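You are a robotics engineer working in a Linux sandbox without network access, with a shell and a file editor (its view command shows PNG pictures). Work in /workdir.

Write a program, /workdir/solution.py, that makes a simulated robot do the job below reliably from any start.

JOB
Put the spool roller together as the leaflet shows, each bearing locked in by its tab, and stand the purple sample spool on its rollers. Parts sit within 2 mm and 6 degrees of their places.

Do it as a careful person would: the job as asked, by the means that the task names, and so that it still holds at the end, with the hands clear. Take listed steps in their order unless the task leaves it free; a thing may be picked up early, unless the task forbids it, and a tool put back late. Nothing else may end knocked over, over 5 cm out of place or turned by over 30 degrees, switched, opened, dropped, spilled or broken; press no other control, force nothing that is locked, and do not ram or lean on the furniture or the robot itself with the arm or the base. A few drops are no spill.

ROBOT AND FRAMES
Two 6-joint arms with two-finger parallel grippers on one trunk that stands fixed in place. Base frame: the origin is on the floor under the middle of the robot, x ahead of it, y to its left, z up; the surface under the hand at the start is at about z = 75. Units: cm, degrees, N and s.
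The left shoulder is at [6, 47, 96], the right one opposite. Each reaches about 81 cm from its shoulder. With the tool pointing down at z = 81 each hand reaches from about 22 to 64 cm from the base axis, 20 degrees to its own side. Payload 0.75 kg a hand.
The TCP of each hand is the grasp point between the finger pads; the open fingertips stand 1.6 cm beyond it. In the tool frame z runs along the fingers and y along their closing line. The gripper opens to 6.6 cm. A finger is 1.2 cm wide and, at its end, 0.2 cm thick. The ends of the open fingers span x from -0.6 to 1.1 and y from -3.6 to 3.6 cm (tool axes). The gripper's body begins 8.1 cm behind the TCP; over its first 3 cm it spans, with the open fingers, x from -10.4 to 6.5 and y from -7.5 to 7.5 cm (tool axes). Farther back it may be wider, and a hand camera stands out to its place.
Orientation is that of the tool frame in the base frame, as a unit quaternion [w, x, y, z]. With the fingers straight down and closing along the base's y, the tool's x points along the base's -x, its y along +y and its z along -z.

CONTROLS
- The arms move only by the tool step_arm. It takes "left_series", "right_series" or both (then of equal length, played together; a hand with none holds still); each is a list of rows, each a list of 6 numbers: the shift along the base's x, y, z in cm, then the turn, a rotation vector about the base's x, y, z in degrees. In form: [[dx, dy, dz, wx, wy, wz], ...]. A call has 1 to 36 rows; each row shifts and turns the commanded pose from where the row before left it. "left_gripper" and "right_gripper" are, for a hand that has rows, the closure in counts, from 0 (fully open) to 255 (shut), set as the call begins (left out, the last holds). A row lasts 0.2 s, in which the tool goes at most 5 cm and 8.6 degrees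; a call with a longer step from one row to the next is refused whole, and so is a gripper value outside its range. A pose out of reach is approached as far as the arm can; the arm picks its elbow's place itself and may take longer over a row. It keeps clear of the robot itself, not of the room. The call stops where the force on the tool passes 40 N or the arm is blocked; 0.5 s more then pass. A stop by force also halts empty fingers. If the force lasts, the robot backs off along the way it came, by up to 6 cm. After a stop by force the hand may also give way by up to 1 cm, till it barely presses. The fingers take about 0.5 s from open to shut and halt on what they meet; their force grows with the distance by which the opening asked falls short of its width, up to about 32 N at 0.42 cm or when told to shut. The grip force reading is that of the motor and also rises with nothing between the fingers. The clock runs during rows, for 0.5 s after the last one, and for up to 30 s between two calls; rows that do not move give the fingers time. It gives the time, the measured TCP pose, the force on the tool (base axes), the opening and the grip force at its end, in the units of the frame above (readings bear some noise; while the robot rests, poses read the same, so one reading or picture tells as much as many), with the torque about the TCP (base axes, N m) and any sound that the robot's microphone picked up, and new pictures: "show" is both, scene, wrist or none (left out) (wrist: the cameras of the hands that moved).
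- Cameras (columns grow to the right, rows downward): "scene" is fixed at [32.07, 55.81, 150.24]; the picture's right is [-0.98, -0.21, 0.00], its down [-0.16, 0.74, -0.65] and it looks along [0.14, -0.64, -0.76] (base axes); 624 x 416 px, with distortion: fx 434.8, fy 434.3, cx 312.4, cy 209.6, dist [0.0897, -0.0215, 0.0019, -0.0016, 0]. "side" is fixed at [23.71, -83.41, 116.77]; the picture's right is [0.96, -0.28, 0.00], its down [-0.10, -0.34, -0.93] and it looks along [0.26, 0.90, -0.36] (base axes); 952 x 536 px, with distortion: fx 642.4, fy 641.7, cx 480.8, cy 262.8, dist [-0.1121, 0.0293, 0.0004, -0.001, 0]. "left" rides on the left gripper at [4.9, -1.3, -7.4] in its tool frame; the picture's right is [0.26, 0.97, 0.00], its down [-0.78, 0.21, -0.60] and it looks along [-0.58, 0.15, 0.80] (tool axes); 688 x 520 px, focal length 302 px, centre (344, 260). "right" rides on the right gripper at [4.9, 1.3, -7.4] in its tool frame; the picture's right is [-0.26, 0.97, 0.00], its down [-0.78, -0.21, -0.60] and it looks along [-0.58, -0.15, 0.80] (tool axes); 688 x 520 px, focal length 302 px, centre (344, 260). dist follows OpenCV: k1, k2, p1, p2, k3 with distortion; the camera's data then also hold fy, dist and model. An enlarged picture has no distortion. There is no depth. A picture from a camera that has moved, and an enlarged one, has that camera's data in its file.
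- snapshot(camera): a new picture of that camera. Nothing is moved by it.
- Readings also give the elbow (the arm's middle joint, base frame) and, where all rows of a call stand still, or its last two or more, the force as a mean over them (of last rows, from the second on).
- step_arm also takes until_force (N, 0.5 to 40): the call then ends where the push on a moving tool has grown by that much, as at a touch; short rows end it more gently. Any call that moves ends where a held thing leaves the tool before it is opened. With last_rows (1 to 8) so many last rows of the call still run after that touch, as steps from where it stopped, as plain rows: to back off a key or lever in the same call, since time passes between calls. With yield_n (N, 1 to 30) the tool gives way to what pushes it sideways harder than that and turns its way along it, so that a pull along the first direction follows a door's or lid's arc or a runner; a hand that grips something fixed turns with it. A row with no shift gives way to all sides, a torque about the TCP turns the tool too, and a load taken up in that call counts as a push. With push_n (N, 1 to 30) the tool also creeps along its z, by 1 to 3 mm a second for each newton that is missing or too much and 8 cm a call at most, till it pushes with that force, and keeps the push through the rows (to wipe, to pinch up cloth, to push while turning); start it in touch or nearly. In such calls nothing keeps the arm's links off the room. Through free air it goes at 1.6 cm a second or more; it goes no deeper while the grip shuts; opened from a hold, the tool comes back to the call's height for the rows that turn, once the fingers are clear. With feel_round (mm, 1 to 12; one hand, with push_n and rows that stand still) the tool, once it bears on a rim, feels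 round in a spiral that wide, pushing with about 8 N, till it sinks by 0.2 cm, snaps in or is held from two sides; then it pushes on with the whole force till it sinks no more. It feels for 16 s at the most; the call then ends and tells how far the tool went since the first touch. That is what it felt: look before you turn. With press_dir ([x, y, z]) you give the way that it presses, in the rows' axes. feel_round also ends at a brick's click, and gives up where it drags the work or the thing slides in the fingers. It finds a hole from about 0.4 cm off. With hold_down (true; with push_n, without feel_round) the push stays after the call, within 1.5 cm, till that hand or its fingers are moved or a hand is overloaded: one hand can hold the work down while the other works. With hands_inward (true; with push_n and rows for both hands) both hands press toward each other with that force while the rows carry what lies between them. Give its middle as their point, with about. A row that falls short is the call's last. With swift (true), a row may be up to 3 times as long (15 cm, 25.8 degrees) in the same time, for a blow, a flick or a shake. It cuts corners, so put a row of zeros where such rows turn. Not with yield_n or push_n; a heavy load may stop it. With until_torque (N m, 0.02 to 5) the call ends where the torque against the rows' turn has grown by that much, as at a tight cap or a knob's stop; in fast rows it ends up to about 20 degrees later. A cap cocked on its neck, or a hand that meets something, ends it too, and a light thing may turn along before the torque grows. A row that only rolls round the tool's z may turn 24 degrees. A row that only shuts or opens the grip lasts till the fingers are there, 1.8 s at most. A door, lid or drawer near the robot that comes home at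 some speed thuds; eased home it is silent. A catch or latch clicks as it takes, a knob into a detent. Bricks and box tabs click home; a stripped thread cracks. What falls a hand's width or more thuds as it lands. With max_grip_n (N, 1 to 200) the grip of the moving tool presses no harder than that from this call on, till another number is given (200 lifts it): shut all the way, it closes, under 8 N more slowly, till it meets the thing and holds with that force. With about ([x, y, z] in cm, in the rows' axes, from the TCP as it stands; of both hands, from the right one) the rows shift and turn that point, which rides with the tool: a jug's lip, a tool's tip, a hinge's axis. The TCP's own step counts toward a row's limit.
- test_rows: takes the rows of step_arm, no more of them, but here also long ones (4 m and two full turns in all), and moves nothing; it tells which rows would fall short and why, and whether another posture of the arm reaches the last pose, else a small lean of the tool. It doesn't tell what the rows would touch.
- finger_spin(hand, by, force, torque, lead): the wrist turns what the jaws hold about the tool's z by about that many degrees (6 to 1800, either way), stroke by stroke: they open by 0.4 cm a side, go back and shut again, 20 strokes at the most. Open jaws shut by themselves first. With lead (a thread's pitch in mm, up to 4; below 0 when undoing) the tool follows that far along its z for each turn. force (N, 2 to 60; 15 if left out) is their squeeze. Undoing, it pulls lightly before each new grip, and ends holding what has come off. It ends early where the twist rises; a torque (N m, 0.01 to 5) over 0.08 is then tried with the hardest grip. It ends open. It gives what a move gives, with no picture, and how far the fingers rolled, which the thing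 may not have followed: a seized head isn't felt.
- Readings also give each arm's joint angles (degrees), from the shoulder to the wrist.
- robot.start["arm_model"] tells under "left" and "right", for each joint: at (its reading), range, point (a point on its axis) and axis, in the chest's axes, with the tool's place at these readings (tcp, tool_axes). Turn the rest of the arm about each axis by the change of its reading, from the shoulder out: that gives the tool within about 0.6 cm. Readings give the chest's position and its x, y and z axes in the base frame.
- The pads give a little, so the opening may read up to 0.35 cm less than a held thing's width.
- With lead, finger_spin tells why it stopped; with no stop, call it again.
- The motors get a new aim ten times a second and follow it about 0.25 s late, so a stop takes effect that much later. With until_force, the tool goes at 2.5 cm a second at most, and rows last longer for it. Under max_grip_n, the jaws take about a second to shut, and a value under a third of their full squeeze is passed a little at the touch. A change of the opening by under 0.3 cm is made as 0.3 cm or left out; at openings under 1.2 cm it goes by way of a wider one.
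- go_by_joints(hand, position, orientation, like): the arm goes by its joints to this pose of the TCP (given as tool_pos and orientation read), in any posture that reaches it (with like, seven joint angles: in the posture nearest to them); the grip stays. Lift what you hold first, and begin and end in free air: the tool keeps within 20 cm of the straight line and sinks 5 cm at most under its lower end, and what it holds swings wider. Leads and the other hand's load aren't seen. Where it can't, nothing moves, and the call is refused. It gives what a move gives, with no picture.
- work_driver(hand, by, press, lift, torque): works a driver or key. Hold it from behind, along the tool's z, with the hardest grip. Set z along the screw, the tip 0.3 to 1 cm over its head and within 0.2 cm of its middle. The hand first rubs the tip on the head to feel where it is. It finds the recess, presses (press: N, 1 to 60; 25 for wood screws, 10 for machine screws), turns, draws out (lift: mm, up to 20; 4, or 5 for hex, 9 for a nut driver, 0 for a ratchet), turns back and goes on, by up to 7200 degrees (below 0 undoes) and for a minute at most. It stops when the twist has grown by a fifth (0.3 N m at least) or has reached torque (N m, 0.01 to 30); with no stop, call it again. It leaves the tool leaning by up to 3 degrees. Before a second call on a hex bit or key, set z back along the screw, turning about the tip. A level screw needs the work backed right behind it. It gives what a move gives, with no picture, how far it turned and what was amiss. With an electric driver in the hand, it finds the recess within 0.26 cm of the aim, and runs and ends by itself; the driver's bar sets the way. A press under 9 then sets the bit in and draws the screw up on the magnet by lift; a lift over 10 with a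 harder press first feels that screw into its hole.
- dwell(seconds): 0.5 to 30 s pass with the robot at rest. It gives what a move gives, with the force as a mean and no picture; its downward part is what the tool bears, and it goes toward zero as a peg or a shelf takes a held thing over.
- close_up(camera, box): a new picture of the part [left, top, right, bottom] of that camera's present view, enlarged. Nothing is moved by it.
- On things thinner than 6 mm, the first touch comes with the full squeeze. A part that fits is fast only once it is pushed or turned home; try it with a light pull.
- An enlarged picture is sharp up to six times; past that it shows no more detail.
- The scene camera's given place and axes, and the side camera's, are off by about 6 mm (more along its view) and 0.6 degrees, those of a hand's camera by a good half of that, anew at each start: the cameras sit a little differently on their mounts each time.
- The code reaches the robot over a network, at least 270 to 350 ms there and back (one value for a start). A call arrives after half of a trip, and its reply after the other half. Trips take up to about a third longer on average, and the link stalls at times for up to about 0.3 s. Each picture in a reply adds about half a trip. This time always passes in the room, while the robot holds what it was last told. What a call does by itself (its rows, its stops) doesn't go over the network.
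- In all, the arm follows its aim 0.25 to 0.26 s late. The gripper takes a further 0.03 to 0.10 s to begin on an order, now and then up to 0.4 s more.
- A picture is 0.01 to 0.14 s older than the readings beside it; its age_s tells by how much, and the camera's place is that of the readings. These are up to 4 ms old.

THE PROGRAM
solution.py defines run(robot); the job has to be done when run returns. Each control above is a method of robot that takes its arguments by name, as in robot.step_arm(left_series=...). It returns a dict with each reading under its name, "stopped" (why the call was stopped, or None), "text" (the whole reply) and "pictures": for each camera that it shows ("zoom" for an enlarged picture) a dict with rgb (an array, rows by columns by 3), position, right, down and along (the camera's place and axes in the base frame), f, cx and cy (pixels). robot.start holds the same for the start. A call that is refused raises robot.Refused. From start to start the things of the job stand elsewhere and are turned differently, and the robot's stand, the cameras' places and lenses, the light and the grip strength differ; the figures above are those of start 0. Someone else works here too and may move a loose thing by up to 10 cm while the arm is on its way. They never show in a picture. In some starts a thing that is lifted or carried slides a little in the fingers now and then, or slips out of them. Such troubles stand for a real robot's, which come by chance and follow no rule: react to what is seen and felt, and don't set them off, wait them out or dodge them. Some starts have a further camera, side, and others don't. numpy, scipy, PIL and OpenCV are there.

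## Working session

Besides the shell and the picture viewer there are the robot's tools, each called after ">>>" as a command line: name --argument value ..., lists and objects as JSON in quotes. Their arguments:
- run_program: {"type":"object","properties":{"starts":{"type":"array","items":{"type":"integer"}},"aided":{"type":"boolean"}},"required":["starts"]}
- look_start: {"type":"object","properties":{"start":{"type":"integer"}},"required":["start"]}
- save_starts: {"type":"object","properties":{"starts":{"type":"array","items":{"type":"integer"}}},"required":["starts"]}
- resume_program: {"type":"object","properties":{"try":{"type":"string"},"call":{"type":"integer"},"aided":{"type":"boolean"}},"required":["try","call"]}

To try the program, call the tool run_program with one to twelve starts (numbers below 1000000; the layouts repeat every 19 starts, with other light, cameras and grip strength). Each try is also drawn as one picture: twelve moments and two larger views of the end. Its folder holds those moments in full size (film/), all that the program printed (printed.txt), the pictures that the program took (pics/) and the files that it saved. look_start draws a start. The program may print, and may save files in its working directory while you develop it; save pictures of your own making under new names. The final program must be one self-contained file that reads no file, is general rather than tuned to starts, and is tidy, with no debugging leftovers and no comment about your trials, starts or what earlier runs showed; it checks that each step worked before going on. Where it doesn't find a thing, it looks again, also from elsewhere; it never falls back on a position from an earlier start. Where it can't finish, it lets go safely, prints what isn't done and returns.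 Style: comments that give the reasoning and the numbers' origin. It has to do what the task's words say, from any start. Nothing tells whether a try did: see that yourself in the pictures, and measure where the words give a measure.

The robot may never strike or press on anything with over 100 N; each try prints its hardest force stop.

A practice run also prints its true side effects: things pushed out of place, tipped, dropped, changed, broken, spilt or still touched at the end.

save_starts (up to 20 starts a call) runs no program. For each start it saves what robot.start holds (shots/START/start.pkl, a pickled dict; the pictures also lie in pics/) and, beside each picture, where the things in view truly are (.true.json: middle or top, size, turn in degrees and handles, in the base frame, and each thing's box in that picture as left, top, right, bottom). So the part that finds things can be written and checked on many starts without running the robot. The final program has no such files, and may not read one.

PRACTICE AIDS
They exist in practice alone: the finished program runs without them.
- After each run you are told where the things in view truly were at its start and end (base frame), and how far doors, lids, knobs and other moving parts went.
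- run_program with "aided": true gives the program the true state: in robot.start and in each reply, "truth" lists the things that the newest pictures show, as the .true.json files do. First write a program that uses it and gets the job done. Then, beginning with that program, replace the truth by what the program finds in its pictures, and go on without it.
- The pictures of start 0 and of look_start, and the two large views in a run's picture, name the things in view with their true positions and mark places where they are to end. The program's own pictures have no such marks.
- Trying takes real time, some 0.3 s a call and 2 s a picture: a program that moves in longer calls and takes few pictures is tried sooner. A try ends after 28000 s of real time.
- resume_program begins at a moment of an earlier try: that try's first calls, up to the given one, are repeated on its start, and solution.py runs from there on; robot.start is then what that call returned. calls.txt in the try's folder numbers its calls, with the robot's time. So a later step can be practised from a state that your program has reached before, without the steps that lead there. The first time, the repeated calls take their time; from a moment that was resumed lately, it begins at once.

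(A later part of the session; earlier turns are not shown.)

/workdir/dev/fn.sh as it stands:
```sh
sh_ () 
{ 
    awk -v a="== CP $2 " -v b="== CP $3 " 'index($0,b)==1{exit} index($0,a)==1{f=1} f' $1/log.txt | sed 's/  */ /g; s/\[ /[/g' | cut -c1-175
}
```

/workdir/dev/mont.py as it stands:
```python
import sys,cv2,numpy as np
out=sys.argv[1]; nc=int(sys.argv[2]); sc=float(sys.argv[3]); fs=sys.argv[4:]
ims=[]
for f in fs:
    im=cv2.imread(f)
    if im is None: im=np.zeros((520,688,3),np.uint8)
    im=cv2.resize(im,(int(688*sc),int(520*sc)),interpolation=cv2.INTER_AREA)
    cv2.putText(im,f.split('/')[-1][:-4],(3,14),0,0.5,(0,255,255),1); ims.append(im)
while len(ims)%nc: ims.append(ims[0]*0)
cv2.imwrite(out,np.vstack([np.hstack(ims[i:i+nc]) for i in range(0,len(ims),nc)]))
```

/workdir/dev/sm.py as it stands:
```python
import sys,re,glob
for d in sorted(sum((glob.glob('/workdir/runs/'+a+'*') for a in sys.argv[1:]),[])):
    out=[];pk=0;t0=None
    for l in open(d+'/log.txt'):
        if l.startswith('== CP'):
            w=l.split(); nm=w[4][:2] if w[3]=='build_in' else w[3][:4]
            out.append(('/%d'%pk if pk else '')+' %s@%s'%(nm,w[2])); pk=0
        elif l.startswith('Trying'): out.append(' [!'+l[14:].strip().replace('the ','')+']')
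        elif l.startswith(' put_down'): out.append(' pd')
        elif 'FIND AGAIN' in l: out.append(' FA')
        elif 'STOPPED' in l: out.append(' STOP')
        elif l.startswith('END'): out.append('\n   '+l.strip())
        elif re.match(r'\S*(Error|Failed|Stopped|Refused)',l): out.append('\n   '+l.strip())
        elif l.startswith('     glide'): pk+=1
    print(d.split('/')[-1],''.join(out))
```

>>> run_program --starts '[122,124,125,126,127,129,130,131,132,133,134,135]'

```text
start 122: the program ran to its end; ended at 1548 s after 702 calls; force stops 0; side effects: none; picture: runs/037_start122/film.png
truly, at the start (base frame, cm): roller base middle [43.4, -0.5, 75.7], turned -92.0 degrees; side frame middle [34.6, 12.4, 77.9], turned 91.0 degrees; roller middle [40.7, 20.9, 76.7], turned -89.0 degrees; small bearing middle [29.5, 17.7, 76.5], turned -89.0 degrees; locking tab middle [28.9, 22.5, 77.2], turned -89.0 degrees; small bearing middle [34.5, 17.8, 76.5], turned -89.0 degrees; locking tab middle [34.4, 22.6, 77.2], turned -89.0 degrees; side frame middle [36.8, -14.2, 77.9], turned -90.0 degrees; roller middle [43.0, -22.5, 76.7], turned -90.0 degrees; small bearing middle [31.8, -19.5, 76.5], turned -90.0 degrees; locking tab middle [31.3, -24.3, 77.2], turned -90.0 degrees; small bearing middle [39.3, -20.9, 76.5], turned 76.0 degrees; locking tab middle [33.9, -29.0, 75.9], turned 160.0 degrees; filament guide middle [34.2, 32.8, 77.7], turned -89.0 degrees; sample spool middle [36.9, -35.3, 82.0], turned -90.0 degrees; roller tray middle [34.4, 24.8, 75.6], turned -89.0 degrees
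truly, at the end (base frame, cm): roller base middle [35.2, 0.7, 75.7], turned -87.0 degrees; side frame middle [35.0, 5.0, 77.9], turned 93.0 degrees; roller middle [32.2, 0.5, 78.8], turned -87.0 degrees; small bearing middle [32.0, 4.4, 78.8], turned 93.0 degrees; locking tab middle [32.0, 4.9, 80.0], turned -87.0 degrees; small bearing middle [38.0, 4.6, 78.8], turned 93.0 degrees; locking tab middle [37.9, 5.2, 80.0], turned -87.0 degrees; side frame middle [35.4, -3.6, 77.9], turned -87.0 degrees; roller middle [38.2, 0.9, 78.8], turned 93.0 degrees; small bearing middle [32.4, -3.3, 78.8], turned 93.0 degrees; locking tab middle [32.4, -3.8, 80.0], turned -87.0 degrees; locking tab middle [38.4, -3.6, 80.0], turned 93.0 degrees; filament guide middle [29.6, 0.4, 77.7], turned -87.0 degrees; sample spool middle [35.2, 0.6, 85.5], turned -87.0 degrees; spool tray middle [36.5, -26.4, 75.6], turned -89.0 degrees; roller tray middle [34.5, 24.8, 75.6], turned -89.0 degrees
truly, parts that move: insert press knob slides from 0 (shut) to 75 (open) mm: -0 at the start, -0 to -0 on the way, -0 at the end

start 124: the program ran to its end; ended at 1467 s after 703 calls; force stops 0; side effects: none; picture: runs/037_start124/film.png
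truly, at the start (base frame, cm): roller base middle [52.9, -7.8, 75.7], turned 165.0 degrees; side frame middle [48.6, 7.3, 77.9], turned 90.0 degrees; roller middle [54.7, 15.7, 76.7], turned -90.0 degrees; small bearing middle [43.5, 12.6, 76.5], turned -90.0 degrees; locking tab middle [43.0, 17.4, 77.2], turned -90.0 degrees; small bearing middle [48.5, 12.6, 76.5], turned -90.0 degrees; locking tab middle [48.5, 17.4, 77.2], turned -90.0 degrees; side frame middle [46.8, -24.2, 77.9], turned -90.0 degrees; roller middle [53.0, -32.5, 76.7], turned -90.0 degrees; small bearing middle [41.8, -29.5, 76.5], turned -90.0 degrees; locking tab middle [41.3, -34.3, 77.2], turned -90.0 degrees; small bearing middle [46.8, -29.5, 76.5], turned -90.0 degrees; locking tab middle [46.8, -34.3, 77.2], turned -90.0 degrees; filament guide middle [48.5, 27.6, 77.7], turned -90.0 degrees; sample spool middle [46.7, -46.3, 82.0], turned -86.0 degrees; spool tray middle [46.8, -36.5, 75.6], turned -90.0 degrees
truly, at the end (base frame, cm): roller base middle [44.2, -5.9, 75.7], turned -86.0 degrees; side frame middle [43.9, -1.6, 77.9], turned 94.0 degrees; roller middle [47.2, -5.7, 78.8], turned -86.0 degrees; small bearing middle [46.9, -1.9, 78.8], turned -86.0 degrees; locking tab middle [46.9, -1.3, 80.0], turned -86.0 degrees; small bearing middle [40.9, -2.3, 78.8], turned -86.0 degrees; locking tab middle [40.9, -1.8, 80.0], turned -86.0 degrees; side frame middle [44.5, -10.2, 77.9], turned -86.0 degrees; roller middle [41.2, -6.2, 78.8], turned 94.0 degrees; small bearing middle [47.5, -9.5, 78.8], turned -86.0 degrees; locking tab middle [47.6, -10.0, 80.0], turned 94.0 degrees; small bearing middle [41.5, -10.0, 78.8], turned -86.0 degrees; locking tab middle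 [41.6, -10.5, 80.0], turned 94.0 degrees; filament guide middle [38.6, -6.3, 77.7], turned -86.0 degrees; sample spool middle [44.2, -5.9, 85.5], turned -86.0 degrees; spool tray middle [47.0, -36.5, 75.6], turned -91.0 degrees

start 125: the program ran to its end; ended at 1656 s after 756 calls; force stops 0; side effects: none; picture: runs/037_start125/film.png
truly, at the start (base frame, cm): roller base middle [55.5, 5.1, 75.7], turned -163.0 degrees; side frame middle [45.4, 19.0, 77.9], turned 90.0 degrees; roller middle [51.7, 27.3, 76.7], turned -90.0 degrees; small bearing middle [40.4, 24.4, 76.5], turned -90.0 degrees; locking tab middle [40.0, 29.2, 77.2], turned -90.0 degrees; small bearing middle [45.4, 24.4, 76.5], turned -90.0 degrees; locking tab middle [45.5, 29.2, 77.2], turned -90.0 degrees; side frame middle [46.8, -9.2, 77.9], turned -90.0 degrees; roller middle [53.0, -17.5, 76.7], turned -90.0 degrees; small bearing middle [41.8, -14.5, 76.5], turned -90.0 degrees; locking tab middle [44.4, -23.6, 75.9], turned 140.0 degrees; small bearing middle [46.8, -14.5, 76.5], turned -90.0 degrees; locking tab middle [46.8, -19.3, 77.2], turned -90.0 degrees; filament guide middle [45.5, 39.4, 77.7], turned -90.0 degrees; sample spool middle [46.9, -30.3, 82.0], turned -90.0 degrees; roller tray middle [45.5, 31.4, 75.6], turned -90.0 degrees
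truly, at the end (base frame, cm): roller base middle [42.1, 3.6, 75.7], turned -89.0 degrees; side frame middle [42.0, 7.9, 77.9], turned 91.0 degrees; roller middle [39.0, 3.6, 78.8], turned -89.0 degrees; small bearing middle [45.1, 7.5, 78.8], turned -89.0 degrees; locking tab middle [39.1, 8.0, 80.0], turned -89.0 degrees; small bearing middle [39.0, 7.5, 78.8], turned -89.0 degrees; locking tab middle [45.1, 8.0, 80.0], turned -89.0 degrees; side frame middle [42.1, -0.7, 77.9], turned -89.0 degrees; roller middle [45.1, 3.7, 78.8], turned -89.0 degrees; small bearing middle [39.1, -0.2, 78.8], turned 91.0 degrees; locking tab middle [45.2, -0.7, 80.0], turned 91.0 degrees; locking tab middle [39.2, -0.8, 80.0], turned 91.0 degrees; filament guide middle [36.5, 3.5, 77.7], turned -89.0 degrees; sample spool middle [42.1, 3.8, 85.6], turned -89.0 degrees; roller tray middle [45.7, 31.3, 75.6], turned -91.0 degrees; red lead middle [48.3, -47.0, 75.2]

start 126: the program ran to its end; ended at 1701 s after 786 calls; force stops 0; side effects: none; picture: runs/037_start126/film.png
truly, at the start (base frame, cm): roller base middle [35.7, -11.0, 75.7], turned -100.0 degrees; side frame middle [30.8, 4.5, 77.9], turned 91.0 degrees; roller middle [36.8, 13.0, 76.7], turned -89.0 degrees; small bearing middle [25.7, 9.8, 76.5], turned -89.0 degrees; locking tab middle [25.1, 14.6, 77.2], turned -89.0 degrees; small bearing middle [30.7, 9.9, 76.5], turned -89.0 degrees; locking tab middle [30.6, 14.7, 77.2], turned -89.0 degrees; side frame middle [33.1, -25.0, 77.9], turned -93.0 degrees; roller middle [38.9, -33.7, 76.7], turned -93.0 degrees; small bearing middle [27.8, -30.1, 76.5], turned -93.0 degrees; locking tab middle [27.0, -39.7, 75.9], turned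 107.0 degrees; small bearing middle [33.0, -37.1, 76.5], turned -137.0 degrees; locking tab middle [34.9, -40.9, 75.9], turned 115.0 degrees; filament guide middle [30.4, 24.9, 77.7], turned -89.0 degrees; sample spool middle [32.2, -46.2, 82.0], turned -93.0 degrees; roller tray middle [30.5, 16.9, 75.6], turned -89.0 degrees
truly, at the end (base frame, cm): roller base middle [33.4, -9.2, 75.7], turned -91.0 degrees; side frame middle [33.4, -13.5, 77.9], turned -90.0 degrees; roller middle [30.4, -9.1, 78.8], turned -91.0 degrees; small bearing middle [36.4, -13.0, 78.8], turned -91.0 degrees; locking tab middle [36.5, -4.8, 80.0], turned 89.0 degrees; small bearing middle [30.4, -5.3, 78.8], turned 89.0 degrees; locking tab middle [30.4, -4.8, 80.0], turned -91.0 degrees; side frame middle [33.5, -4.8, 77.9], turned 89.0 degrees; roller middle [36.4, -9.1, 78.8], turned 90.0 degrees; small bearing middle [30.4, -13.0, 78.8], turned 90.0 degrees; locking tab middle [30.4, -13.5, 80.0], turned 90.0 degrees; small bearing middle [36.5, -5.4, 78.8], turned -90.0 degrees; locking tab middle [36.4, -13.5, 80.0], turned 89.0 degrees; filament guide middle [27.8, -9.1, 77.7], turned -90.0 degrees; sample spool middle [33.4, -9.1, 85.5], turned -91.0 degrees; spool tray middle [32.7, -37.3, 75.6], turned -93.0 degrees
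truly, parts that move: insert press knob slides from 0 (shut) to 75 (open) mm: -0 at the start, -0 to -0 on the way, -0 at the end; brass insert slides from 0 (shut) to 3 (open) mm: 0 at the start, 0 to 0 on the way, 0 at the end

start 127: the program ran to its end; ended at 1227 s after 565 calls; force stops 0; side effects: none; picture: runs/037_start127/film.png
truly, at the start (base frame, cm): roller base middle [51.1, 0.0, 75.7], turned -95.0 degrees; side frame middle [47.4, 14.3, 77.9], turned 89.0 degrees; roller middle [53.8, 22.5, 76.7], turned -91.0 degrees; small bearing middle [42.5, 19.7, 76.5], turned -91.0 degrees; locking tab middle [42.1, 24.5, 77.2], turned -91.0 degrees; small bearing middle [47.5, 19.6, 76.5], turned -91.0 degrees; locking tab middle [47.6, 24.4, 77.2], turned -91.0 degrees; side frame middle [47.5, -14.4, 77.9], turned -91.0 degrees; roller middle [51.6, -27.9, 76.7], turned 134.0 degrees; small bearing middle [42.4, -19.7, 76.5], turned -91.0 degrees; locking tab middle [41.9, -24.5, 77.2], turned -91.0 degrees; small bearing middle [48.6, -17.6, 76.5], turned -81.0 degrees; locking tab middle [44.6, -30.2, 75.9], turned -178.0 degrees; filament guide middle [47.8, 34.6, 77.7], turned -91.0 degrees; sample spool middle [47.2, -38.9, 82.0], turned 88.0 degrees; spool tray middle [47.3, -26.7, 75.6], turned -91.0 degrees
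truly, at the end (base frame, cm): roller base middle [44.0, 0.0, 75.7], turned -90.0 degrees; side frame middle [44.0, 4.4, 77.9], turned 90.0 degrees; roller middle [47.1, 0.1, 79.2], turned -90.0 degrees; small bearing middle [42.4, 19.8, 76.5], turned -91.0 degrees; locking tab middle [42.0, 24.6, 77.2], turned -91.0 degrees; small bearing middle [41.0, 4.0, 78.8], turned -90.0 degrees; locking tab middle [47.5, 24.5, 77.2], turned -91.0 degrees; side frame middle [44.2, -4.3, 78.4], turned -90.0 degrees; roller middle [41.1, 0.1, 78.9], turned 91.0 degrees; small bearing middle [41.1, -3.8, 79.0], turned -90.0 degrees; locking tab middle [41.9, -24.5, 77.2], turned -91.0 degrees; small bearing middle [53.6, -28.9, 76.5], turned 150.0 degrees; locking tab middle [44.6, -30.2, 75.9], turned -178.0 degrees; filament guide middle [47.7, 34.7, 77.7], turned -91.0 degrees; sample spool middle [47.2, -38.9, 82.0], turned 88.0 degrees; roller tray middle [47.5, 26.7, 75.6], turned -91.0 degrees

start 129: the program ran to its end; ended at 1612 s after 750 calls; force stops 0; side effects: none; picture: runs/037_start129/film.png
truly, at the start (base frame, cm): roller base middle [42.5, -10.0, 75.7], turned -90.0 degrees; side frame middle [35.5, 3.7, 77.9], turned 84.0 degrees; roller middle [42.6, 11.3, 76.7], turned -96.0 degrees; small bearing middle [31.1, 9.6, 76.5], turned -96.0 degrees; locking tab middle [31.2, 14.4, 77.2], turned -96.0 degrees; small bearing middle [36.1, 9.0, 76.5], turned -96.0 degrees; locking tab middle [36.7, 13.8, 77.2], turned -96.0 degrees; side frame middle [36.1, -23.7, 77.9], turned -87.0 degrees; roller middle [42.7, -31.8, 76.7], turned -87.0 degrees; small bearing middle [31.4, -29.4, 76.5], turned -87.0 degrees; locking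 tab middle [31.2, -34.2, 77.2], turned -87.0 degrees; small bearing middle [39.0, -30.0, 76.5], turned 118.0 degrees; locking tab middle [39.1, -36.4, 75.9], turned 150.0 degrees; filament guide middle [37.8, 23.9, 77.7], turned -96.0 degrees; sample spool middle [37.3, -44.9, 82.0], turned -87.0 degrees; spool tray middle [36.8, -36.1, 75.6], turned -87.0 degrees
truly, at the end (base frame, cm): roller base middle [33.0, -9.0, 75.7], turned -87.0 degrees; side frame middle [32.8, -4.7, 77.9], turned 93.0 degrees; roller middle [36.1, -8.9, 78.8], turned -87.0 degrees; small bearing middle [35.9, -4.9, 78.8], turned 93.0 degrees; locking tab middle [35.8, -4.4, 80.0], turned -87.0 degrees; small bearing middle [36.3, -12.7, 78.8], turned -87.0 degrees; locking tab middle [29.8, -4.8, 80.0], turned -87.0 degrees; side frame middle [33.3, -13.3, 77.9], turned -87.0 degrees; roller middle [30.0, -9.2, 78.8], turned 93.0 degrees; small bearing middle [30.2, -13.0, 78.8], turned 93.0 degrees; locking tab middle [30.3, -13.6, 80.0], turned -87.0 degrees; small bearing middle [29.8, -5.3, 78.8], turned -87.0 degrees; locking tab middle [36.3, -13.2, 80.0], turned -87.0 degrees; filament guide middle [27.5, -9.3, 77.7], turned -87.0 degrees; sample spool middle [33.0, -9.1, 85.5], turned 93.0 degrees; spool tray middle [36.8, -36.2, 75.6], turned -87.0 degrees
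truly, parts that move: brass insert slides from 0 (shut) to 3 (open) mm: 0 at the start, 0 to 0 on the way, 0 at the end

start 130: the program ran to its end; ended at 1522 s after 703 calls; force stops 0; side effects: none; picture: runs/037_start130/film.png
truly, at the start (base frame, cm): roller base middle [55.9, -4.4, 75.7], turned -86.0 degrees; side frame middle [48.3, 9.0, 77.9], turned 95.0 degrees; roller middle [53.8, 17.9, 76.7], turned -85.0 degrees; small bearing middle [42.9, 13.9, 76.5], turned -85.0 degrees; locking tab middle [42.0, 18.6, 77.2], turned -85.0 degrees; small bearing middle [47.9, 14.3, 76.5], turned -85.0 degrees; locking tab middle [47.5, 19.1, 77.2], turned -85.0 degrees; side frame middle [47.3, -19.0, 77.9], turned -89.0 degrees; roller middle [53.7, -27.3, 76.7], turned -89.0 degrees; small bearing middle [42.4, -24.5, 76.5], turned -89.0 degrees; locking tab middle [42.0, -29.3, 77.2], turned -89.0 degrees; small bearing middle [47.4, -24.4, 76.5], turned -89.0 degrees; locking tab middle [45.1, -33.9, 75.9], turned 97.0 degrees; filament guide middle [46.6, 29.3, 77.7], turned -85.0 degrees; sample spool middle [47.8, -40.2, 82.0], turned -89.0 degrees; roller tray middle [47.3, 21.3, 75.6], turned -85.0 degrees
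truly, at the end (base frame, cm): roller base middle [43.8, -3.4, 75.7], turned -90.0 degrees; side frame middle [43.8, 0.9, 77.9], turned 90.0 degrees; roller middle [46.9, -3.3, 78.8], turned -90.0 degrees; small bearing middle [46.8, 0.5, 78.8], turned -90.0 degrees; locking tab middle [46.8, 1.0, 80.0], turned -90.0 degrees; small bearing middle [40.8, 0.4, 78.8], turned -90.0 degrees; locking tab middle [40.8, 1.0, 80.0], turned -90.0 degrees; side frame middle [43.9, -7.7, 77.9], turned -90.0 degrees; roller middle [40.8, -3.4, 78.8], turned 90.0 degrees; small bearing middle [46.9, -7.2, 78.8], turned 90.0 degrees; locking tab middle [40.9, -7.8, 80.0], turned -90.0 degrees; small bearing middle [40.8, -7.3, 78.8], turned 90.0 degrees; locking tab middle [46.8, -7.7, 80.0], turned 90.0 degrees; filament guide middle [38.2, -3.4, 77.7], turned -88.0 degrees; sample spool middle [43.9, -3.5, 85.5], turned 90.0 degrees; spool tray middle [47.8, -31.4, 75.6], turned -89.0 degrees

start 131: the program ran to its end; ended at 1678 s after 761 calls; force stops 0; side effects: none; picture: runs/037_start131/film.png
truly, at the start (base frame, cm): roller base middle [35.5, -9.6, 75.7], turned -169.0 degrees; side frame middle [37.3, 5.9, 77.9], turned 96.0 degrees; roller middle [42.6, 14.8, 76.7], turned -84.0 degrees; small bearing middle [31.7, 10.6, 76.5], turned -84.0 degrees; locking tab middle [30.7, 15.3, 77.2], turned -84.0 degrees; small bearing middle [36.7, 11.2, 76.5], turned -84.0 degrees; locking tab middle [36.2, 15.9, 77.2], turned -84.0 degrees; side frame middle [38.2, -25.1, 77.9], turned -91.0 degrees; roller middle [44.2, -33.5, 76.7], turned -91.0 degrees; small bearing middle [33.1, -30.3, 76.5], turned -91.0 degrees; locking tab middle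 [32.5, -35.1, 77.2], turned -91.0 degrees; small bearing middle [37.4, -33.6, 76.5], turned 167.0 degrees; locking tab middle [38.0, -35.2, 77.2], turned -91.0 degrees; filament guide middle [35.1, 26.1, 77.7], turned -84.0 degrees; sample spool middle [37.8, -46.2, 82.0], turned -91.0 degrees; roller tray middle [36.0, 18.1, 75.6], turned -84.0 degrees
truly, at the end (base frame, cm): roller base middle [34.2, -7.6, 75.7], turned -91.0 degrees; side frame middle [34.3, -3.3, 77.9], turned 89.0 degrees; roller middle [31.1, -7.6, 78.8], turned -91.0 degrees; small bearing middle [37.1, -11.6, 78.8], turned -92.0 degrees; locking tab middle [37.2, -3.3, 80.0], turned -91.0 degrees; small bearing middle [31.2, -3.7, 78.8], turned 89.0 degrees; locking tab middle [31.3, -3.2, 80.0], turned -91.0 degrees; side frame middle [34.1, -11.9, 77.9], turned -91.0 degrees; roller middle [37.2, -7.7, 78.8], turned 89.0 degrees; small bearing middle [31.1, -11.4, 78.8], turned 89.0 degrees; locking tab middle [31.1, -11.9, 80.0], turned -92.0 degrees; small bearing middle [37.3, -3.9, 78.8], turned -91.0 degrees; locking tab middle [37.1, -12.1, 80.0], turned 89.0 degrees; filament guide middle [28.6, -7.5, 77.7], turned 89.0 degrees; sample spool middle [34.2, -7.4, 85.5], turned -91.0 degrees; spool tray middle [38.3, -37.4, 75.6], turned -92.0 degrees
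truly, parts that move: brass insert slides from 0 (shut) to 3 (open) mm: 0 at the start, 0 to 0 on the way, 0 at the end

start 132: the program ran to its end; ended at 1550 s after 711 calls; force stops 0; side effects: none; picture: runs/037_start132/film.png
truly, at the start (base frame, cm): roller base middle [39.0, 0.0, 75.7], turned -92.0 degrees; side frame middle [33.1, 14.8, 77.9], turned 96.0 degrees; roller middle [38.3, 23.8, 76.7], turned -84.0 degrees; small bearing middle [27.5, 19.5, 76.5], turned -84.0 degrees; locking tab middle [26.5, 24.3, 77.2], turned -84.0 degrees; small bearing middle [32.5, 20.1, 76.5], turned -84.0 degrees; locking tab middle [31.9, 24.9, 77.2], turned -84.0 degrees; side frame middle [32.0, -14.8, 77.9], turned -89.0 degrees; roller middle [38.4, -23.0, 76.7], turned -89.0 degrees; small bearing middle [27.1, -20.2, 76.5], turned -89.0 degrees; locking tab middle [26.7, -25.0, 77.2], turned -89.0 degrees; small bearing middle [35.3, -19.4, 76.5], turned -178.0 degrees; locking tab middle [33.7, -30.4, 75.9], turned 89.0 degrees; filament guide middle [30.8, 35.0, 77.7], turned -84.0 degrees; sample spool middle [32.5, -35.9, 82.0], turned -89.0 degrees; roller tray middle [31.7, 27.1, 75.6], turned -84.0 degrees
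truly, at the end (base frame, cm): roller base middle [34.2, 0.0, 75.7], turned -89.0 degrees; side frame middle [34.2, 4.3, 77.9], turned 91.0 degrees; roller middle [37.3, 0.0, 78.8], turned -89.0 degrees; small bearing middle [37.2, 3.9, 78.8], turned 91.0 degrees; locking tab middle [31.2, 4.4, 80.0], turned -89.0 degrees; small bearing middle [31.1, 3.8, 78.8], turned 91.0 degrees; locking tab middle [37.1, 4.4, 80.0], turned -89.0 degrees; side frame middle [34.3, -4.3, 77.9], turned -89.0 degrees; roller middle [31.2, -0.1, 78.8], turned 91.0 degrees; small bearing middle [37.3, -3.8, 78.8], turned 91.0 degrees; locking tab middle [31.3, -4.4, 80.0], turned -89.0 degrees; locking tab middle [37.3, -4.3, 80.0], turned 91.0 degrees; filament guide middle [28.6, 0.0, 77.7], turned -89.0 degrees; sample spool middle [34.3, -0.2, 85.5], turned -89.0 degrees; spool tray middle [32.4, -27.2, 75.6], turned -89.0 degrees; roller tray middle [31.7, 26.9, 75.6], turned -84.0 degrees
truly, parts that move: insert press knob slides from 0 (shut) to 75 (open) mm: -0 at the start, -0 to -0 on the way, -0 at the end

start 133: the program ran to its end; ended at 1657 s after 758 calls; force stops 0; side effects: none; picture: runs/037_start133/film.png
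truly, at the start (base frame, cm): roller base middle [52.6, -3.9, 75.7], turned -78.0 degrees; side frame middle [47.2, 10.9, 77.9], turned 91.0 degrees; roller middle [53.2, 19.4, 76.7], turned -89.0 degrees; small bearing middle [42.0, 16.2, 76.5], turned -89.0 degrees; locking tab middle [41.4, 20.9, 77.2], turned -89.0 degrees; small bearing middle [47.0, 16.3, 76.5], turned -89.0 degrees; locking tab middle [46.9, 21.1, 77.2], turned -89.0 degrees; side frame middle [46.6, -18.5, 77.9], turned -93.0 degrees; roller middle [53.3, -31.1, 76.7], turned -123.0 degrees; small bearing middle [42.8, -22.0, 76.5], turned -51.0 degrees; locking tab middle [42.3, -33.4, 75.9], turned 32.0 degrees; small bearing middle [46.3, -23.8, 76.5], turned -93.0 degrees; locking tab middle [46.4, -33.1, 75.9], turned -10.0 degrees; filament guide middle [46.7, 31.3, 77.7], turned -89.0 degrees; sample spool middle [45.5, -39.6, 82.0], turned -93.0 degrees; spool tray middle [45.9, -30.8, 75.6], turned -93.0 degrees
truly, at the end (base frame, cm): roller base middle [42.7, -1.5, 75.7], turned -90.0 degrees; side frame middle [42.7, 2.8, 77.9], turned 90.0 degrees; roller middle [45.8, -1.5, 78.8], turned -90.0 degrees; small bearing middle [39.7, 2.3, 78.8], turned -90.0 degrees; locking tab middle [45.7, 2.9, 80.0], turned -90.0 degrees; small bearing middle [45.7, 2.3, 78.8], turned -90.0 degrees; locking tab middle [39.7, 2.8, 80.0], turned -90.0 degrees; side frame middle [42.8, -5.8, 77.9], turned -89.0 degrees; roller middle [39.7, -1.5, 78.8], turned 90.0 degrees; small bearing middle [39.7, -5.4, 78.8], turned 91.0 degrees; locking tab middle [39.8, -6.0, 80.0], turned 91.0 degrees; small bearing middle [45.8, -5.3, 78.8], turned 91.0 degrees; locking tab middle [45.7, -5.8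, 80.0], turned 91.0 degrees; filament guide middle [37.1, -1.6, 77.7], turned -89.0 degrees; sample spool middle [42.7, -1.3, 85.5], turned 90.0 degrees; spool tray middle [45.9, -30.8, 75.6], turned -93.0 degrees

start 134: the program ran to its end; ended at 1491 s after 705 calls; force stops 0; side effects: none; picture: runs/037_start134/film.png
truly, at the start (base frame, cm): roller base middle [55.2, 6.9, 75.7], turned 79.0 degrees; side frame middle [45.3, 22.1, 77.9], turned 88.0 degrees; roller middle [51.8, 30.2, 76.7], turned -92.0 degrees; small bearing middle [40.5, 27.6, 76.5], turned -92.0 degrees; locking tab middle [40.2, 32.4, 77.2], turned -92.0 degrees; small bearing middle [45.5, 27.4, 76.5], turned -92.0 degrees; locking tab middle [45.7, 32.2, 77.2], turned -92.0 degrees; side frame middle [46.4, -9.5, 77.9], turned -86.0 degrees; roller middle [53.1, -17.5, 76.7], turned -86.0 degrees; small bearing middle [41.7, -15.2, 76.5], turned -86.0 degrees; locking tab middle [41.6, -20.0, 77.2], turned -86.0 degrees; small bearing middle [45.7, -16.8, 76.5], turned 98.0 degrees; locking tab middle [48.8, -24.0, 75.9], turned -21.0 degrees; filament guide middle [46.0, 42.4, 77.7], turned -92.0 degrees; sample spool middle [47.9, -30.6, 82.0], turned -86.0 degrees; roller tray middle [45.7, 34.4, 75.6], turned -92.0 degrees
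truly, at the end (base frame, cm): roller base middle [41.7, 4.8, 75.7], turned 90.0 degrees; side frame middle [41.7, 9.1, 77.9], turned 90.0 degrees; roller middle [44.7, 4.9, 78.8], turned -90.0 degrees; small bearing middle [38.6, 8.7, 78.8], turned -90.0 degrees; locking tab middle [44.7, 9.3, 80.0], turned -90.0 degrees; small bearing middle [44.7, 8.8, 78.8], turned -89.0 degrees; locking tab middle [38.7, 9.2, 80.0], turned -90.0 degrees; side frame middle [41.7, 0.5, 77.9], turned -89.0 degrees; roller middle [38.7, 4.8, 78.8], turned -90.0 degrees; small bearing middle [44.7, 1.1, 78.8], turned 91.0 degrees; locking tab middle [38.8, 0.5, 80.0], turned -89.0 degrees; small bearing middle [38.7, 1.0, 78.8], turned -89.0 degrees; locking tab middle [44.7, 0.5, 80.0], turned 91.0 degrees; filament guide middle [47.3, 4.9, 77.7], turned -90.0 degrees; sample spool middle [41.7, 4.8, 85.5], turned -90.0 degrees; roller tray middle [45.6, 34.5, 75.6], turned -92.0 degrees

start 135: the program ran to its end; ended at 1723 s after 781 calls; force stops 0; side effects: none; picture: runs/037_start135/film.png
truly, at the start (base frame, cm): roller base middle [62.9, -7.7, 75.7], turned -74.0 degrees; side frame middle [49.7, 8.3, 77.9], turned 90.0 degrees; roller middle [55.9, 16.6, 76.7], turned -90.0 degrees; small bearing middle [44.7, 13.7, 76.5], turned -90.0 degrees; locking tab middle [44.2, 18.5, 77.2], turned -90.0 degrees; small bearing middle [49.7, 13.6, 76.5], turned -90.0 degrees; locking tab middle [49.7, 18.4, 77.2], turned -90.0 degrees; side frame middle [52.9, -23.8, 77.9], turned -93.0 degrees; roller middle [58.7, -32.4, 76.7], turned -93.0 degrees; small bearing middle [47.7, -28.9, 76.5], turned -93.0 degrees; locking tab middle [47.0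, -33.7, 77.2], turned -93.0 degrees; small bearing middle [54.2, -30.9, 76.5], turned 57.0 degrees; locking tab middle [50.7, -39.4, 75.9], turned -27.0 degrees; filament guide middle [49.7, 28.6, 77.7], turned -90.0 degrees; sample spool middle [52.1, -44.9, 82.0], turned -93.0 degrees; roller tray middle [49.7, 20.6, 75.6], turned -90.0 degrees
truly, at the end (base frame, cm): roller base middle [45.8, -5.7, 75.7], turned -92.0 degrees; side frame middle [45.9, -1.5, 77.9], turned 88.0 degrees; roller middle [42.8, -5.6, 78.8], turned -91.0 degrees; small bearing middle [42.9, -1.8, 78.8], turned -92.0 degrees; locking tab middle [48.9, -1.4, 80.0], turned -92.0 degrees; small bearing middle [48.9, -1.9, 78.8], turned -92.0 degrees; locking tab middle [43.0, -1.3, 80.0], turned -92.0 degrees; side frame middle [45.7, -10.0, 77.9], turned -92.0 degrees; roller middle [48.9, -5.8, 78.8], turned 88.0 degrees; small bearing middle [42.7, -9.5, 78.8], turned 89.0 degrees; locking tab middle [48.7, -10.2, 80.0], turned -92.0 degrees; small bearing middle [48.7, -9.6, 78.8], turned -92.0 degrees; locking tab middle [42.7, -10.0, 80.0], turned 88.0 degrees; filament guide middle [40.2, -5.6, 77.7], turned -91.0 degrees; sample spool middle [45.8, -5.7, 85.5], turned -92.0 degrees; spool tray middle [52.1, -36.1, 75.6], turned -92.0 degrees
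```

```bash
cd /workdir/dev; python3 sm.py 037 | cut -c1-220
```

```text
037_start122  get_@0 plac@91 pd fr@112/3 fr@136/3 ro@164/6 ro@192/6 be@224/2 be@255/2 push@282 be@318/1 be@347/1 push@372 push@438 ta@473/5 ta@514/5 ta@553/5 ta@593/5 gu@638/3 sp@667/3 None@701 None@701
   END t 1547 cpu 157 calls 702 pics 189 built 15
037_start124  get_@0 plac@91 pd fr@119/7 fr@159/3 ro@191/6 ro@223/6 be@258/2 be@290/1 push@323 be@361/1 be@394/1 push@422 ta@480/5 ta@519/5 ta@558/5 ta@596/5 gu@644/3 sp@670/4 None@702 None@702
   END t 1467 cpu 145 calls 703 pics 175 built 15
037_start125  get_@0 plac@103 pd fr@132/4 fr@164/3 ro@191/6 ro@219/6 be@254/2 be@289/1 push@318 be@356/1 be@383/2 push@417 [!a bearing does not go home] push@479 ta@527/5 ta@570/5 ta@605/5 ta@646/5 gu@685/5 sp@723/3 None
   END t 1656 cpu 161 calls 756 pics 197 built 15
037_start126  get_@0 plac@106 pd fr@126/3 fr@157/7 ro@194/6 ro@221/6 be@252/2 be@285/1 push@316 be@355/3 be@391 pd FA/2 push@490 ta@539/5 ta@584/5 ta@625/5 ta@675/5 gu@720/3 sp@756/3 None@785 None@785
   END t 1701 cpu 214 calls 786 pics 227 built 15
037_start127  get_@0 plac@94 pd fr@122/3 fr@149 [!base has been moved]/23 ro@240 [!base has been moved] ro@260 [!base has been moved] pd ro@279/5 ro@310/7 be@350 [!base has been moved] be@367 [!base has been moved]/2 be@
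   END t 1227 cpu 131 calls 565 pics 161 built 7
037_start129  get_@0 plac@90 [!fingers do not get round base] plac@103 FA pd fr@131/4 fr@157/3 ro@187/6 ro@222/6 be@254/1 be@285/1 push@315 be@359/2 be@390/1 push@419 ta@475/5 ta@514/5 ta@553/5 ta@595 pd/5 gu@665/5 sp@69
   END t 1612 cpu 159 calls 750 pics 190 built 15
037_start130  get_@0 plac@89 pd fr@114/4 fr@139/4 ro@171/6 ro@202/6 be@238/1 be@270/2 push@304 be@348/1 be@378/1 push@407 ta@463/5 ta@503/5 ta@548/5 ta@588/5 gu@637/3 sp@669/3 None@701 None@701
   END t 1522 cpu 148 calls 703 pics 173 built 15
037_start131  get_@0 plac@109 pd fr@131/3 fr@160/3 ro@186/6 ro@216/6 be@249/1 be@275/1 push@303 be@338/1 be@367 pd FA/2 push@467 ta@529/5 ta@571/5 ta@612/5 ta@652/5 gu@691/3 sp@730/3 None@760 None@760
   END t 1678 cpu 215 calls 761 pics 223 built 15
037_start132  get_@0 plac@129 pd fr@154/3 fr@177/3 ro@205/6 ro@231/6 be@263/1 be@295/2 push@329 be@367/2 be@401/1 push@429 ta@484/5 ta@527/5 ta@565/5 ta@601/5 gu@642/4 sp@674/5 None@709 None@709
   END t 1550 cpu 169 calls 711 pics 202 built 15
037_start133  get_@0 plac@90 pd fr@113/4 fr@145/3 ro@173/6 ro@204/6 be@237/2 be@271/1 push@299 be@355/1 be@383/2 push@421 ta@487/5 ta@527/5 ta@568 pd/5 ta@631 pd/5 gu@695/3 sp@727/3 None@756 None@756
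   END t 1656 cpu 153 calls 758 pics 184 built 15
037_start134  get_@0 plac@88 pd fr@110/3 fr@136/3 ro@164/7 ro@197/6 be@230/1 be@260/2 push@294 be@334/1 be@359/1 push@386 ta@444/5 ta@483/5 ta@523/5 ta@561 pd/5 gu@625/10 sp@672/3 None@703 None@703
   END t 1491 cpu 150 calls 705 pics 182 built 15
037_start135  get_@0 plac@92 pd fr@118 STOP [!stopped in row 9 (left hand): held thing left tool; commanded pose is now measured one] FA fr@138/3 fr@164/6 ro@198 [!fingers shut to wrong width for roller] ro@215 FA/6 ro@2
   END t 1723 cpu 164 calls 781 pics 195 built 15
```

View /workdir/runs/037_start127/film.png

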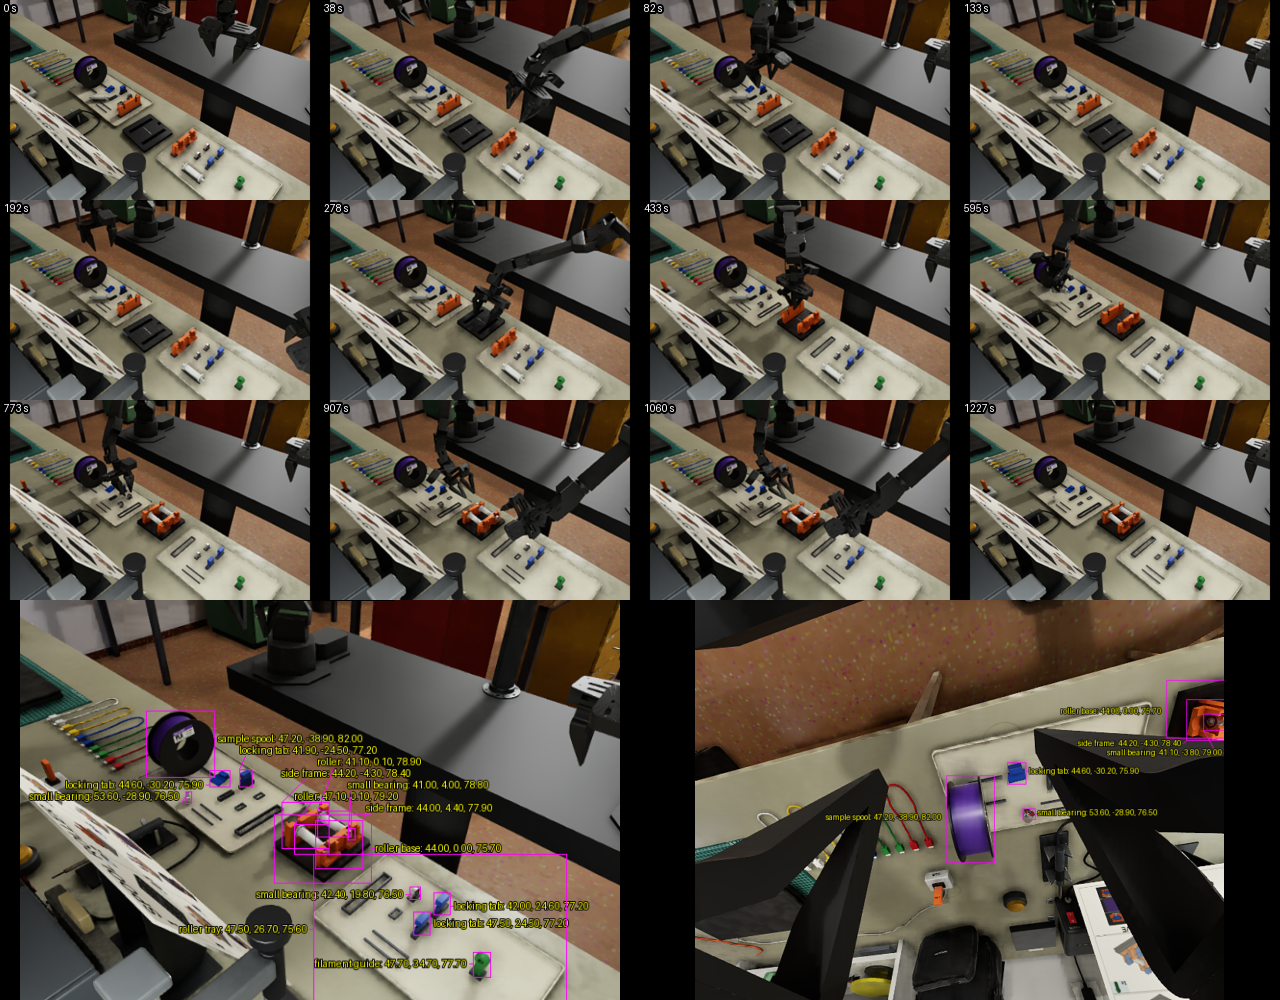

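```bash
cd /workdir/runs; . ../dev/fn.sh; sh_ 037_start127 149 260 | cut -c1-200 | head -130
```

```text
== CP 149 build_in frame t 330 cpu 57 pics 68
 look frame True [47.27 -14.5 77.89] [0.05 -0.08 0. 0.08 -0.01 0.07] sp 0.00 sh 0.91 vw 0.97 col 0.88 p036_look_frame
 take 155 right frame cost 1.7 w 1.13 gap 2.33 lean 0 [47.27 -14.5 77.89]
 last look 0.76 p037_lastlook
 shut 1.06
 took gap 1.06 miss [0.13 0. -0.14 0. -0.36 0. ]
 hold 165 True [-0.11 -0.18 -0.11 1.94 -0.07 0.14] raw [-0.14 -0.19 -0.04 1.94 -0.06 0.15] lean 0 sp 0.00 sh 0.94 vw 0.65 col 0.64 p038_hold
 assembly 167 right True [0.04 -0.07 0. 0.15 0.03 -0.02] z 75.00 whole 0.89 sp 0.17 sh 0.91 vw 0.46 col 1.00 p039_asm
 peck 168
 glide 170 [0. -0.01 1.04 -0.08 -0.13 -0.23] F [2.6 3.8 7.7]
 glide 171 [-0.01 -0.05 1.02 -0.09 0.09 0.01] F [-2. -3. 7.4]
 press 172 [-0.03 -0.06 1.02 -0.21 0.2 0.14] F [4.1 3.7 9.8]
 glide 174 [0.01 -0.02 1.05 -0.09 0.09 0.13] F [2.2 3.1 6.5]
 glide 175 [-0.03 -0.04 1.04 0.03 0.11 -0.11] F [-1.4 -0.4 9.7]
 press 176 [0.01 0. 1.04 0.03 0.1 -0.11] F [-3.4 -3.3 5.7]
 glide 178 [0.1 0.09 1.02 0.15 -0.13 0.12] F [-3.9 -3.9 3. ]
 glide 179 [-0.02 -0.04 1.02 -0.21 0.2 0.14] F [0.5 0.4 10.4]
 press 180 [-0.03 -0.04 1.02 -0.21 0.31 0.15] F [0.8 3. 8.2]
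 glide 182 [0.06 0.01 1.07 -0.08 -0.03 0.13] F [0.5 0.6 3.5]
 glide 183 [-0.11 -0.14 1.05 -0.32 0.2 0.01] F [-3.3 -3.5 6.9]
 press 184 [-0.14 -0.15 1.05 -0.45 0.42 -0.08] F [1.9 2.5 9.8]
 hold 186 True [-0.05 0.12 0.03 -1.81 -0.39 -0.13] raw [-0.06 0.12 0.06 -1.82 -0.39 -0.13] lean 2 sp 0.00 sh 0.93 vw 0.64 col 0.67 p040_hold
 assembly 188 right True [-0. 0.04 -0.02 0.21 0.04 -0.06] z 74.99 whole 0.89 sp 0.50 sh 0.94 vw 0.59 col 0.97 p041_asm
 glide 191 [-0.04 -0.03 1.12 -0.14 -0.02 -0.11] F [0.7 0.6 0.6]
 glide 192 [-0.13 -0.1 1.07 -0.38 0.2 -0.09] F [0.6 2. 10.6]
 press 193 [-0.13 -0.1 1.07 -0.5 0.19 -0.08] F [3.3 3.8 8.6]
 glide 195 [-0.06 -0.01 1.06 -0.03 -0.01 -0.11] F [0.8 0.4 3.2]
 glide 196 [-0.14 -0.04 1.04 -0.14 0.09 0.01] F [-4.5 -4.3 7.5]
 press 197 [-0.13 -0.04 1.03 -0.14 0.09 0.01] F [-0.3 -0.7 7.6]
 glide 199 [-0.01 0.08 1.09 -0.16 0.21 0.04] F [1. -0.5 1. ]
 glide 200 [-0.06 -0.11 1.03 -0.39 0.2 -0.08] F [-4.6 -5.7 3.8]
 press 201 [-0.1 -0.15 1.03 -0.62 0.3 -0.18] F [3.6 3.8 6.8]
 glide 203 [-0.1 -0.08 1.26 -0.15 0.21 -0. ] F [0.2 -1.1 1.1]
 glide 204 [-0.12 -0.09 1.02 -0.4 0.43 -0.07] F [1.8 1.1 12.2]
 press 205 [-0.12 -0.09 1.03 -0.4 0.43 -0.07] F [4.4 3.7 8.9]
 hold 207 True [-0.03 0.01 0.01 -0.2 -0.34 -0.06] raw [-0.04 0.01 0.02 -0.2 -0.35 -0.06] lean 0 sp 0.00 sh 0.91 vw 0.65 col 0.64 p042_hold
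 assembly 209 right True [0.05 -0.04 0.03 -0.33 -0.03 0.09] z 75.01 whole 0.90 sp 0.21 sh 0.87 vw 0.54 col 1.00 p043_asm
 glide 212 [0.2 0.2 0.99 0.29 -0.25 -0.01] F [-3.8 -5.2 0.1]
 glide 214 [0.06 0.06 1.17 0.05 -0.02 -0.02] F [-1.5 -2. 0.1]
 glide 215 [-0.05 0.03 0.97 0.05 0.09 -0.01] F [-2.9 -4. 6.6]
 press 216 [-0.05 0.01 0.97 -0.07 0.2 -0. ] F [-0.8 -1.4 6.1]
 glide 218 [-0.08 -0.13 1.12 -0.17 -0.03 -0.03] F [-0.5 -0.3 -0.5]
 glide 220 [-0.17 -0.06 1.02 -0.28 -0.05 0.1 ] F [-0.3 -1.2 1.1]
 glide 221 [-0.45 -0.26 0.94 -0.77 0.63 -0.1 ] F [-2.9 -3.4 4.2]
 press 222 [-0.11 -0.27 0.49 -0.44 0.53 0.04] F [1.8 4.3 4.4]
 seat 222
 glide 223 [-0.22 -0.32 0.48 -0.09 0.43 0.1 ] F [-7.2 -8.6 5.3]
 press 224 [-0.24 -0.32 0.45 -0.32 0.53 0.13] F [0. 0.8 8.4]
 press 225 [-0.24 -0.29 0.45 -0.32 0.53 0.02] F [-0.1 2.7 11.2]
 press 226 [-0.22 -0.3 0.45 -0.32 0.53 0.02] F [5.3 3.8 10.9]
 press 227 [-0.21 -0.32 0.44 -0.32 0.53 0.13] F [2.2 0.6 11.7]
 press 228 [-0.22 -0.29 0.45 -0.2 0.42 0.12] F [-3.6 -0.6 6.7]
 press 229 [-0.22 -0.29 0.44 -0.2 0.42 0.12] F [2.9 3.1 10.5]
 assembly 234 right True [-0.05 0.05 -0.02 0.03 0. 0.11] z 75.00 whole 0.76 sp 0.62 sh 0.98 vw 0.47 col 1.00 p044_asm
 sits 235 right frame False [-0.18 0.02 0.06 0.76 -0.8 -0.18] sp 0.13 sh 0.63 vw 0.98 col 0.74 p045_sits
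 assembly 237 right False [0. 0. 0. 0. 0. 0.] z 75.00 whole 0.63 sp 0.03 sh 0.56 vw 1.00 col 0.97 p046_asm
 assembly 240 left True [-0.04 -0.01 -0.01 -0.19 0.14 179.86] z 74.99 whole 0.78 sp 0.85 sh 0.92 vw 0.66 col 0.92 p047_asm
Trying again: the base has been moved
 recover 240 [(6.56, array([-19.6 , 22.4 , -22.47, 1.16, 0.17, 179.08]))]
== CP 240 build_in roller t 507 cpu 65 pics 81
 look roller True [51.49 -27.9 76.69] [0.07 0.08 -0.01 -0.49 -0.48 -0.06] sp 0.00 sh 0.88 vw 1.00 col 0.98 p048_look_roller
 take 244 right roller cost 1.8 w 1.80 gap 2.70 lean 13 [51.49 -27.9 76.69]
 last look 0.94 p049_lastlook
 shut 1.66
 took gap 1.66 miss [-0. -0.05 0.01 0.05 -0. -0. ]
 hold 256 True [0.06 -0.05 0.03 -0.04 -0.03 0.2 ] raw [0.06 -0.05 0.03 -0.05 -0.03 0.21] lean 12 sp 0.21 sh 0.89 vw 0.87 col 0.72 p050_hold
 assembly 257 right False [0. 0. 0. 0. 0. 0.] z 74.99 whole 0.89 sp 0.08 sh 0.54 vw 0.60 col 0.95 p051_asm
 assembly 260 left True [0.06 -0.02 0. -0. 0.01 -0.01] z 74.99 whole 0.78 sp 0.86 sh 0.94 vw 0.64 col 0.92 p052_asm
Trying again: the base has been moved
 recover 260 [(1.66, array([5.55, -23.14, -27.24, -5.27, 11.66, -45.89]))]
```

```bash
cd /workdir/runs/037_start127; ls | head -80 | tr '\n' ' '; python3 ../../dev/mont.py /tmp/m.png 3 0.75 p038* p039* p042* p043* p044* p045*
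```

```text
calls.txt cp_0.pkl cp_122.pkl cp_149.pkl cp_240.pkl cp_260.pkl cp_279.pkl cp_310.pkl cp_350.pkl cp_367.pkl cp_389.pkl cp_416.pkl cp_468.pkl cp_476.pkl cp_484.pkl cp_492.pkl cp_533.pkl cp_553.pkl cp_94.pkl film film.png log.txt p001_rec_frame_y.jpg p002_rec_frame_y.jpg p003_rec_spool_y.jpg p004_rec_tab_y.jpg p005_rec_roller_n.jpg p006_rec_roller_n.jpg p007_rec_roller_n.jpg p008_rec_roller_n.jpg p009_rec_tab_y.jpg p010_rec_tab_n.jpg p011_rec_roller_y.jpg p012_rec_bearing_n.jpg p013_rec_bearing_y.jpg p014_rec_bearing_n.jpg p015_rec_bearing_y.jpg p016_rec_bearing_n.jpg p017_rec_bearing_n.jpg p018_rec_bearing_n.jpg p019_rec_tab_y.jpg p020_rec_tab_y.jpg p021_rec_guide_y.jpg p022_rec_roller_y.jpg p023_rec_bearing_y.jpg p024_rec_bearing_y.jpg p025_rec_base_y.jpg p026_look_base.jpg p027_lastlook.jpg p028_hold.jpg p029_look_base.jpg p030_look_frame.jpg p031_lastlook.jpg p032_hold.jpg p033_asm.jpg p034_asm.jpg p035_sits.jpg p036_look_frame.jpg p037_lastlook.jpg p038_hold.jpg p039_asm.jpg p040_hold.jpg p041_asm.jpg p042_hold.jpg p043_asm.jpg p044_asm.jpg p045_sits.jpg p046_asm.jpg p047_asm.jpg p048_look_roller.jpg p049_lastlook.jpg p050_hold.jpg p051_asm.jpg p052_asm.jpg p053_hold.jpg p054_asm.jpg p055_asm.jpg p056_hold.jpg p057_look_roller.jpg p058_look_roller.jpg 
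```

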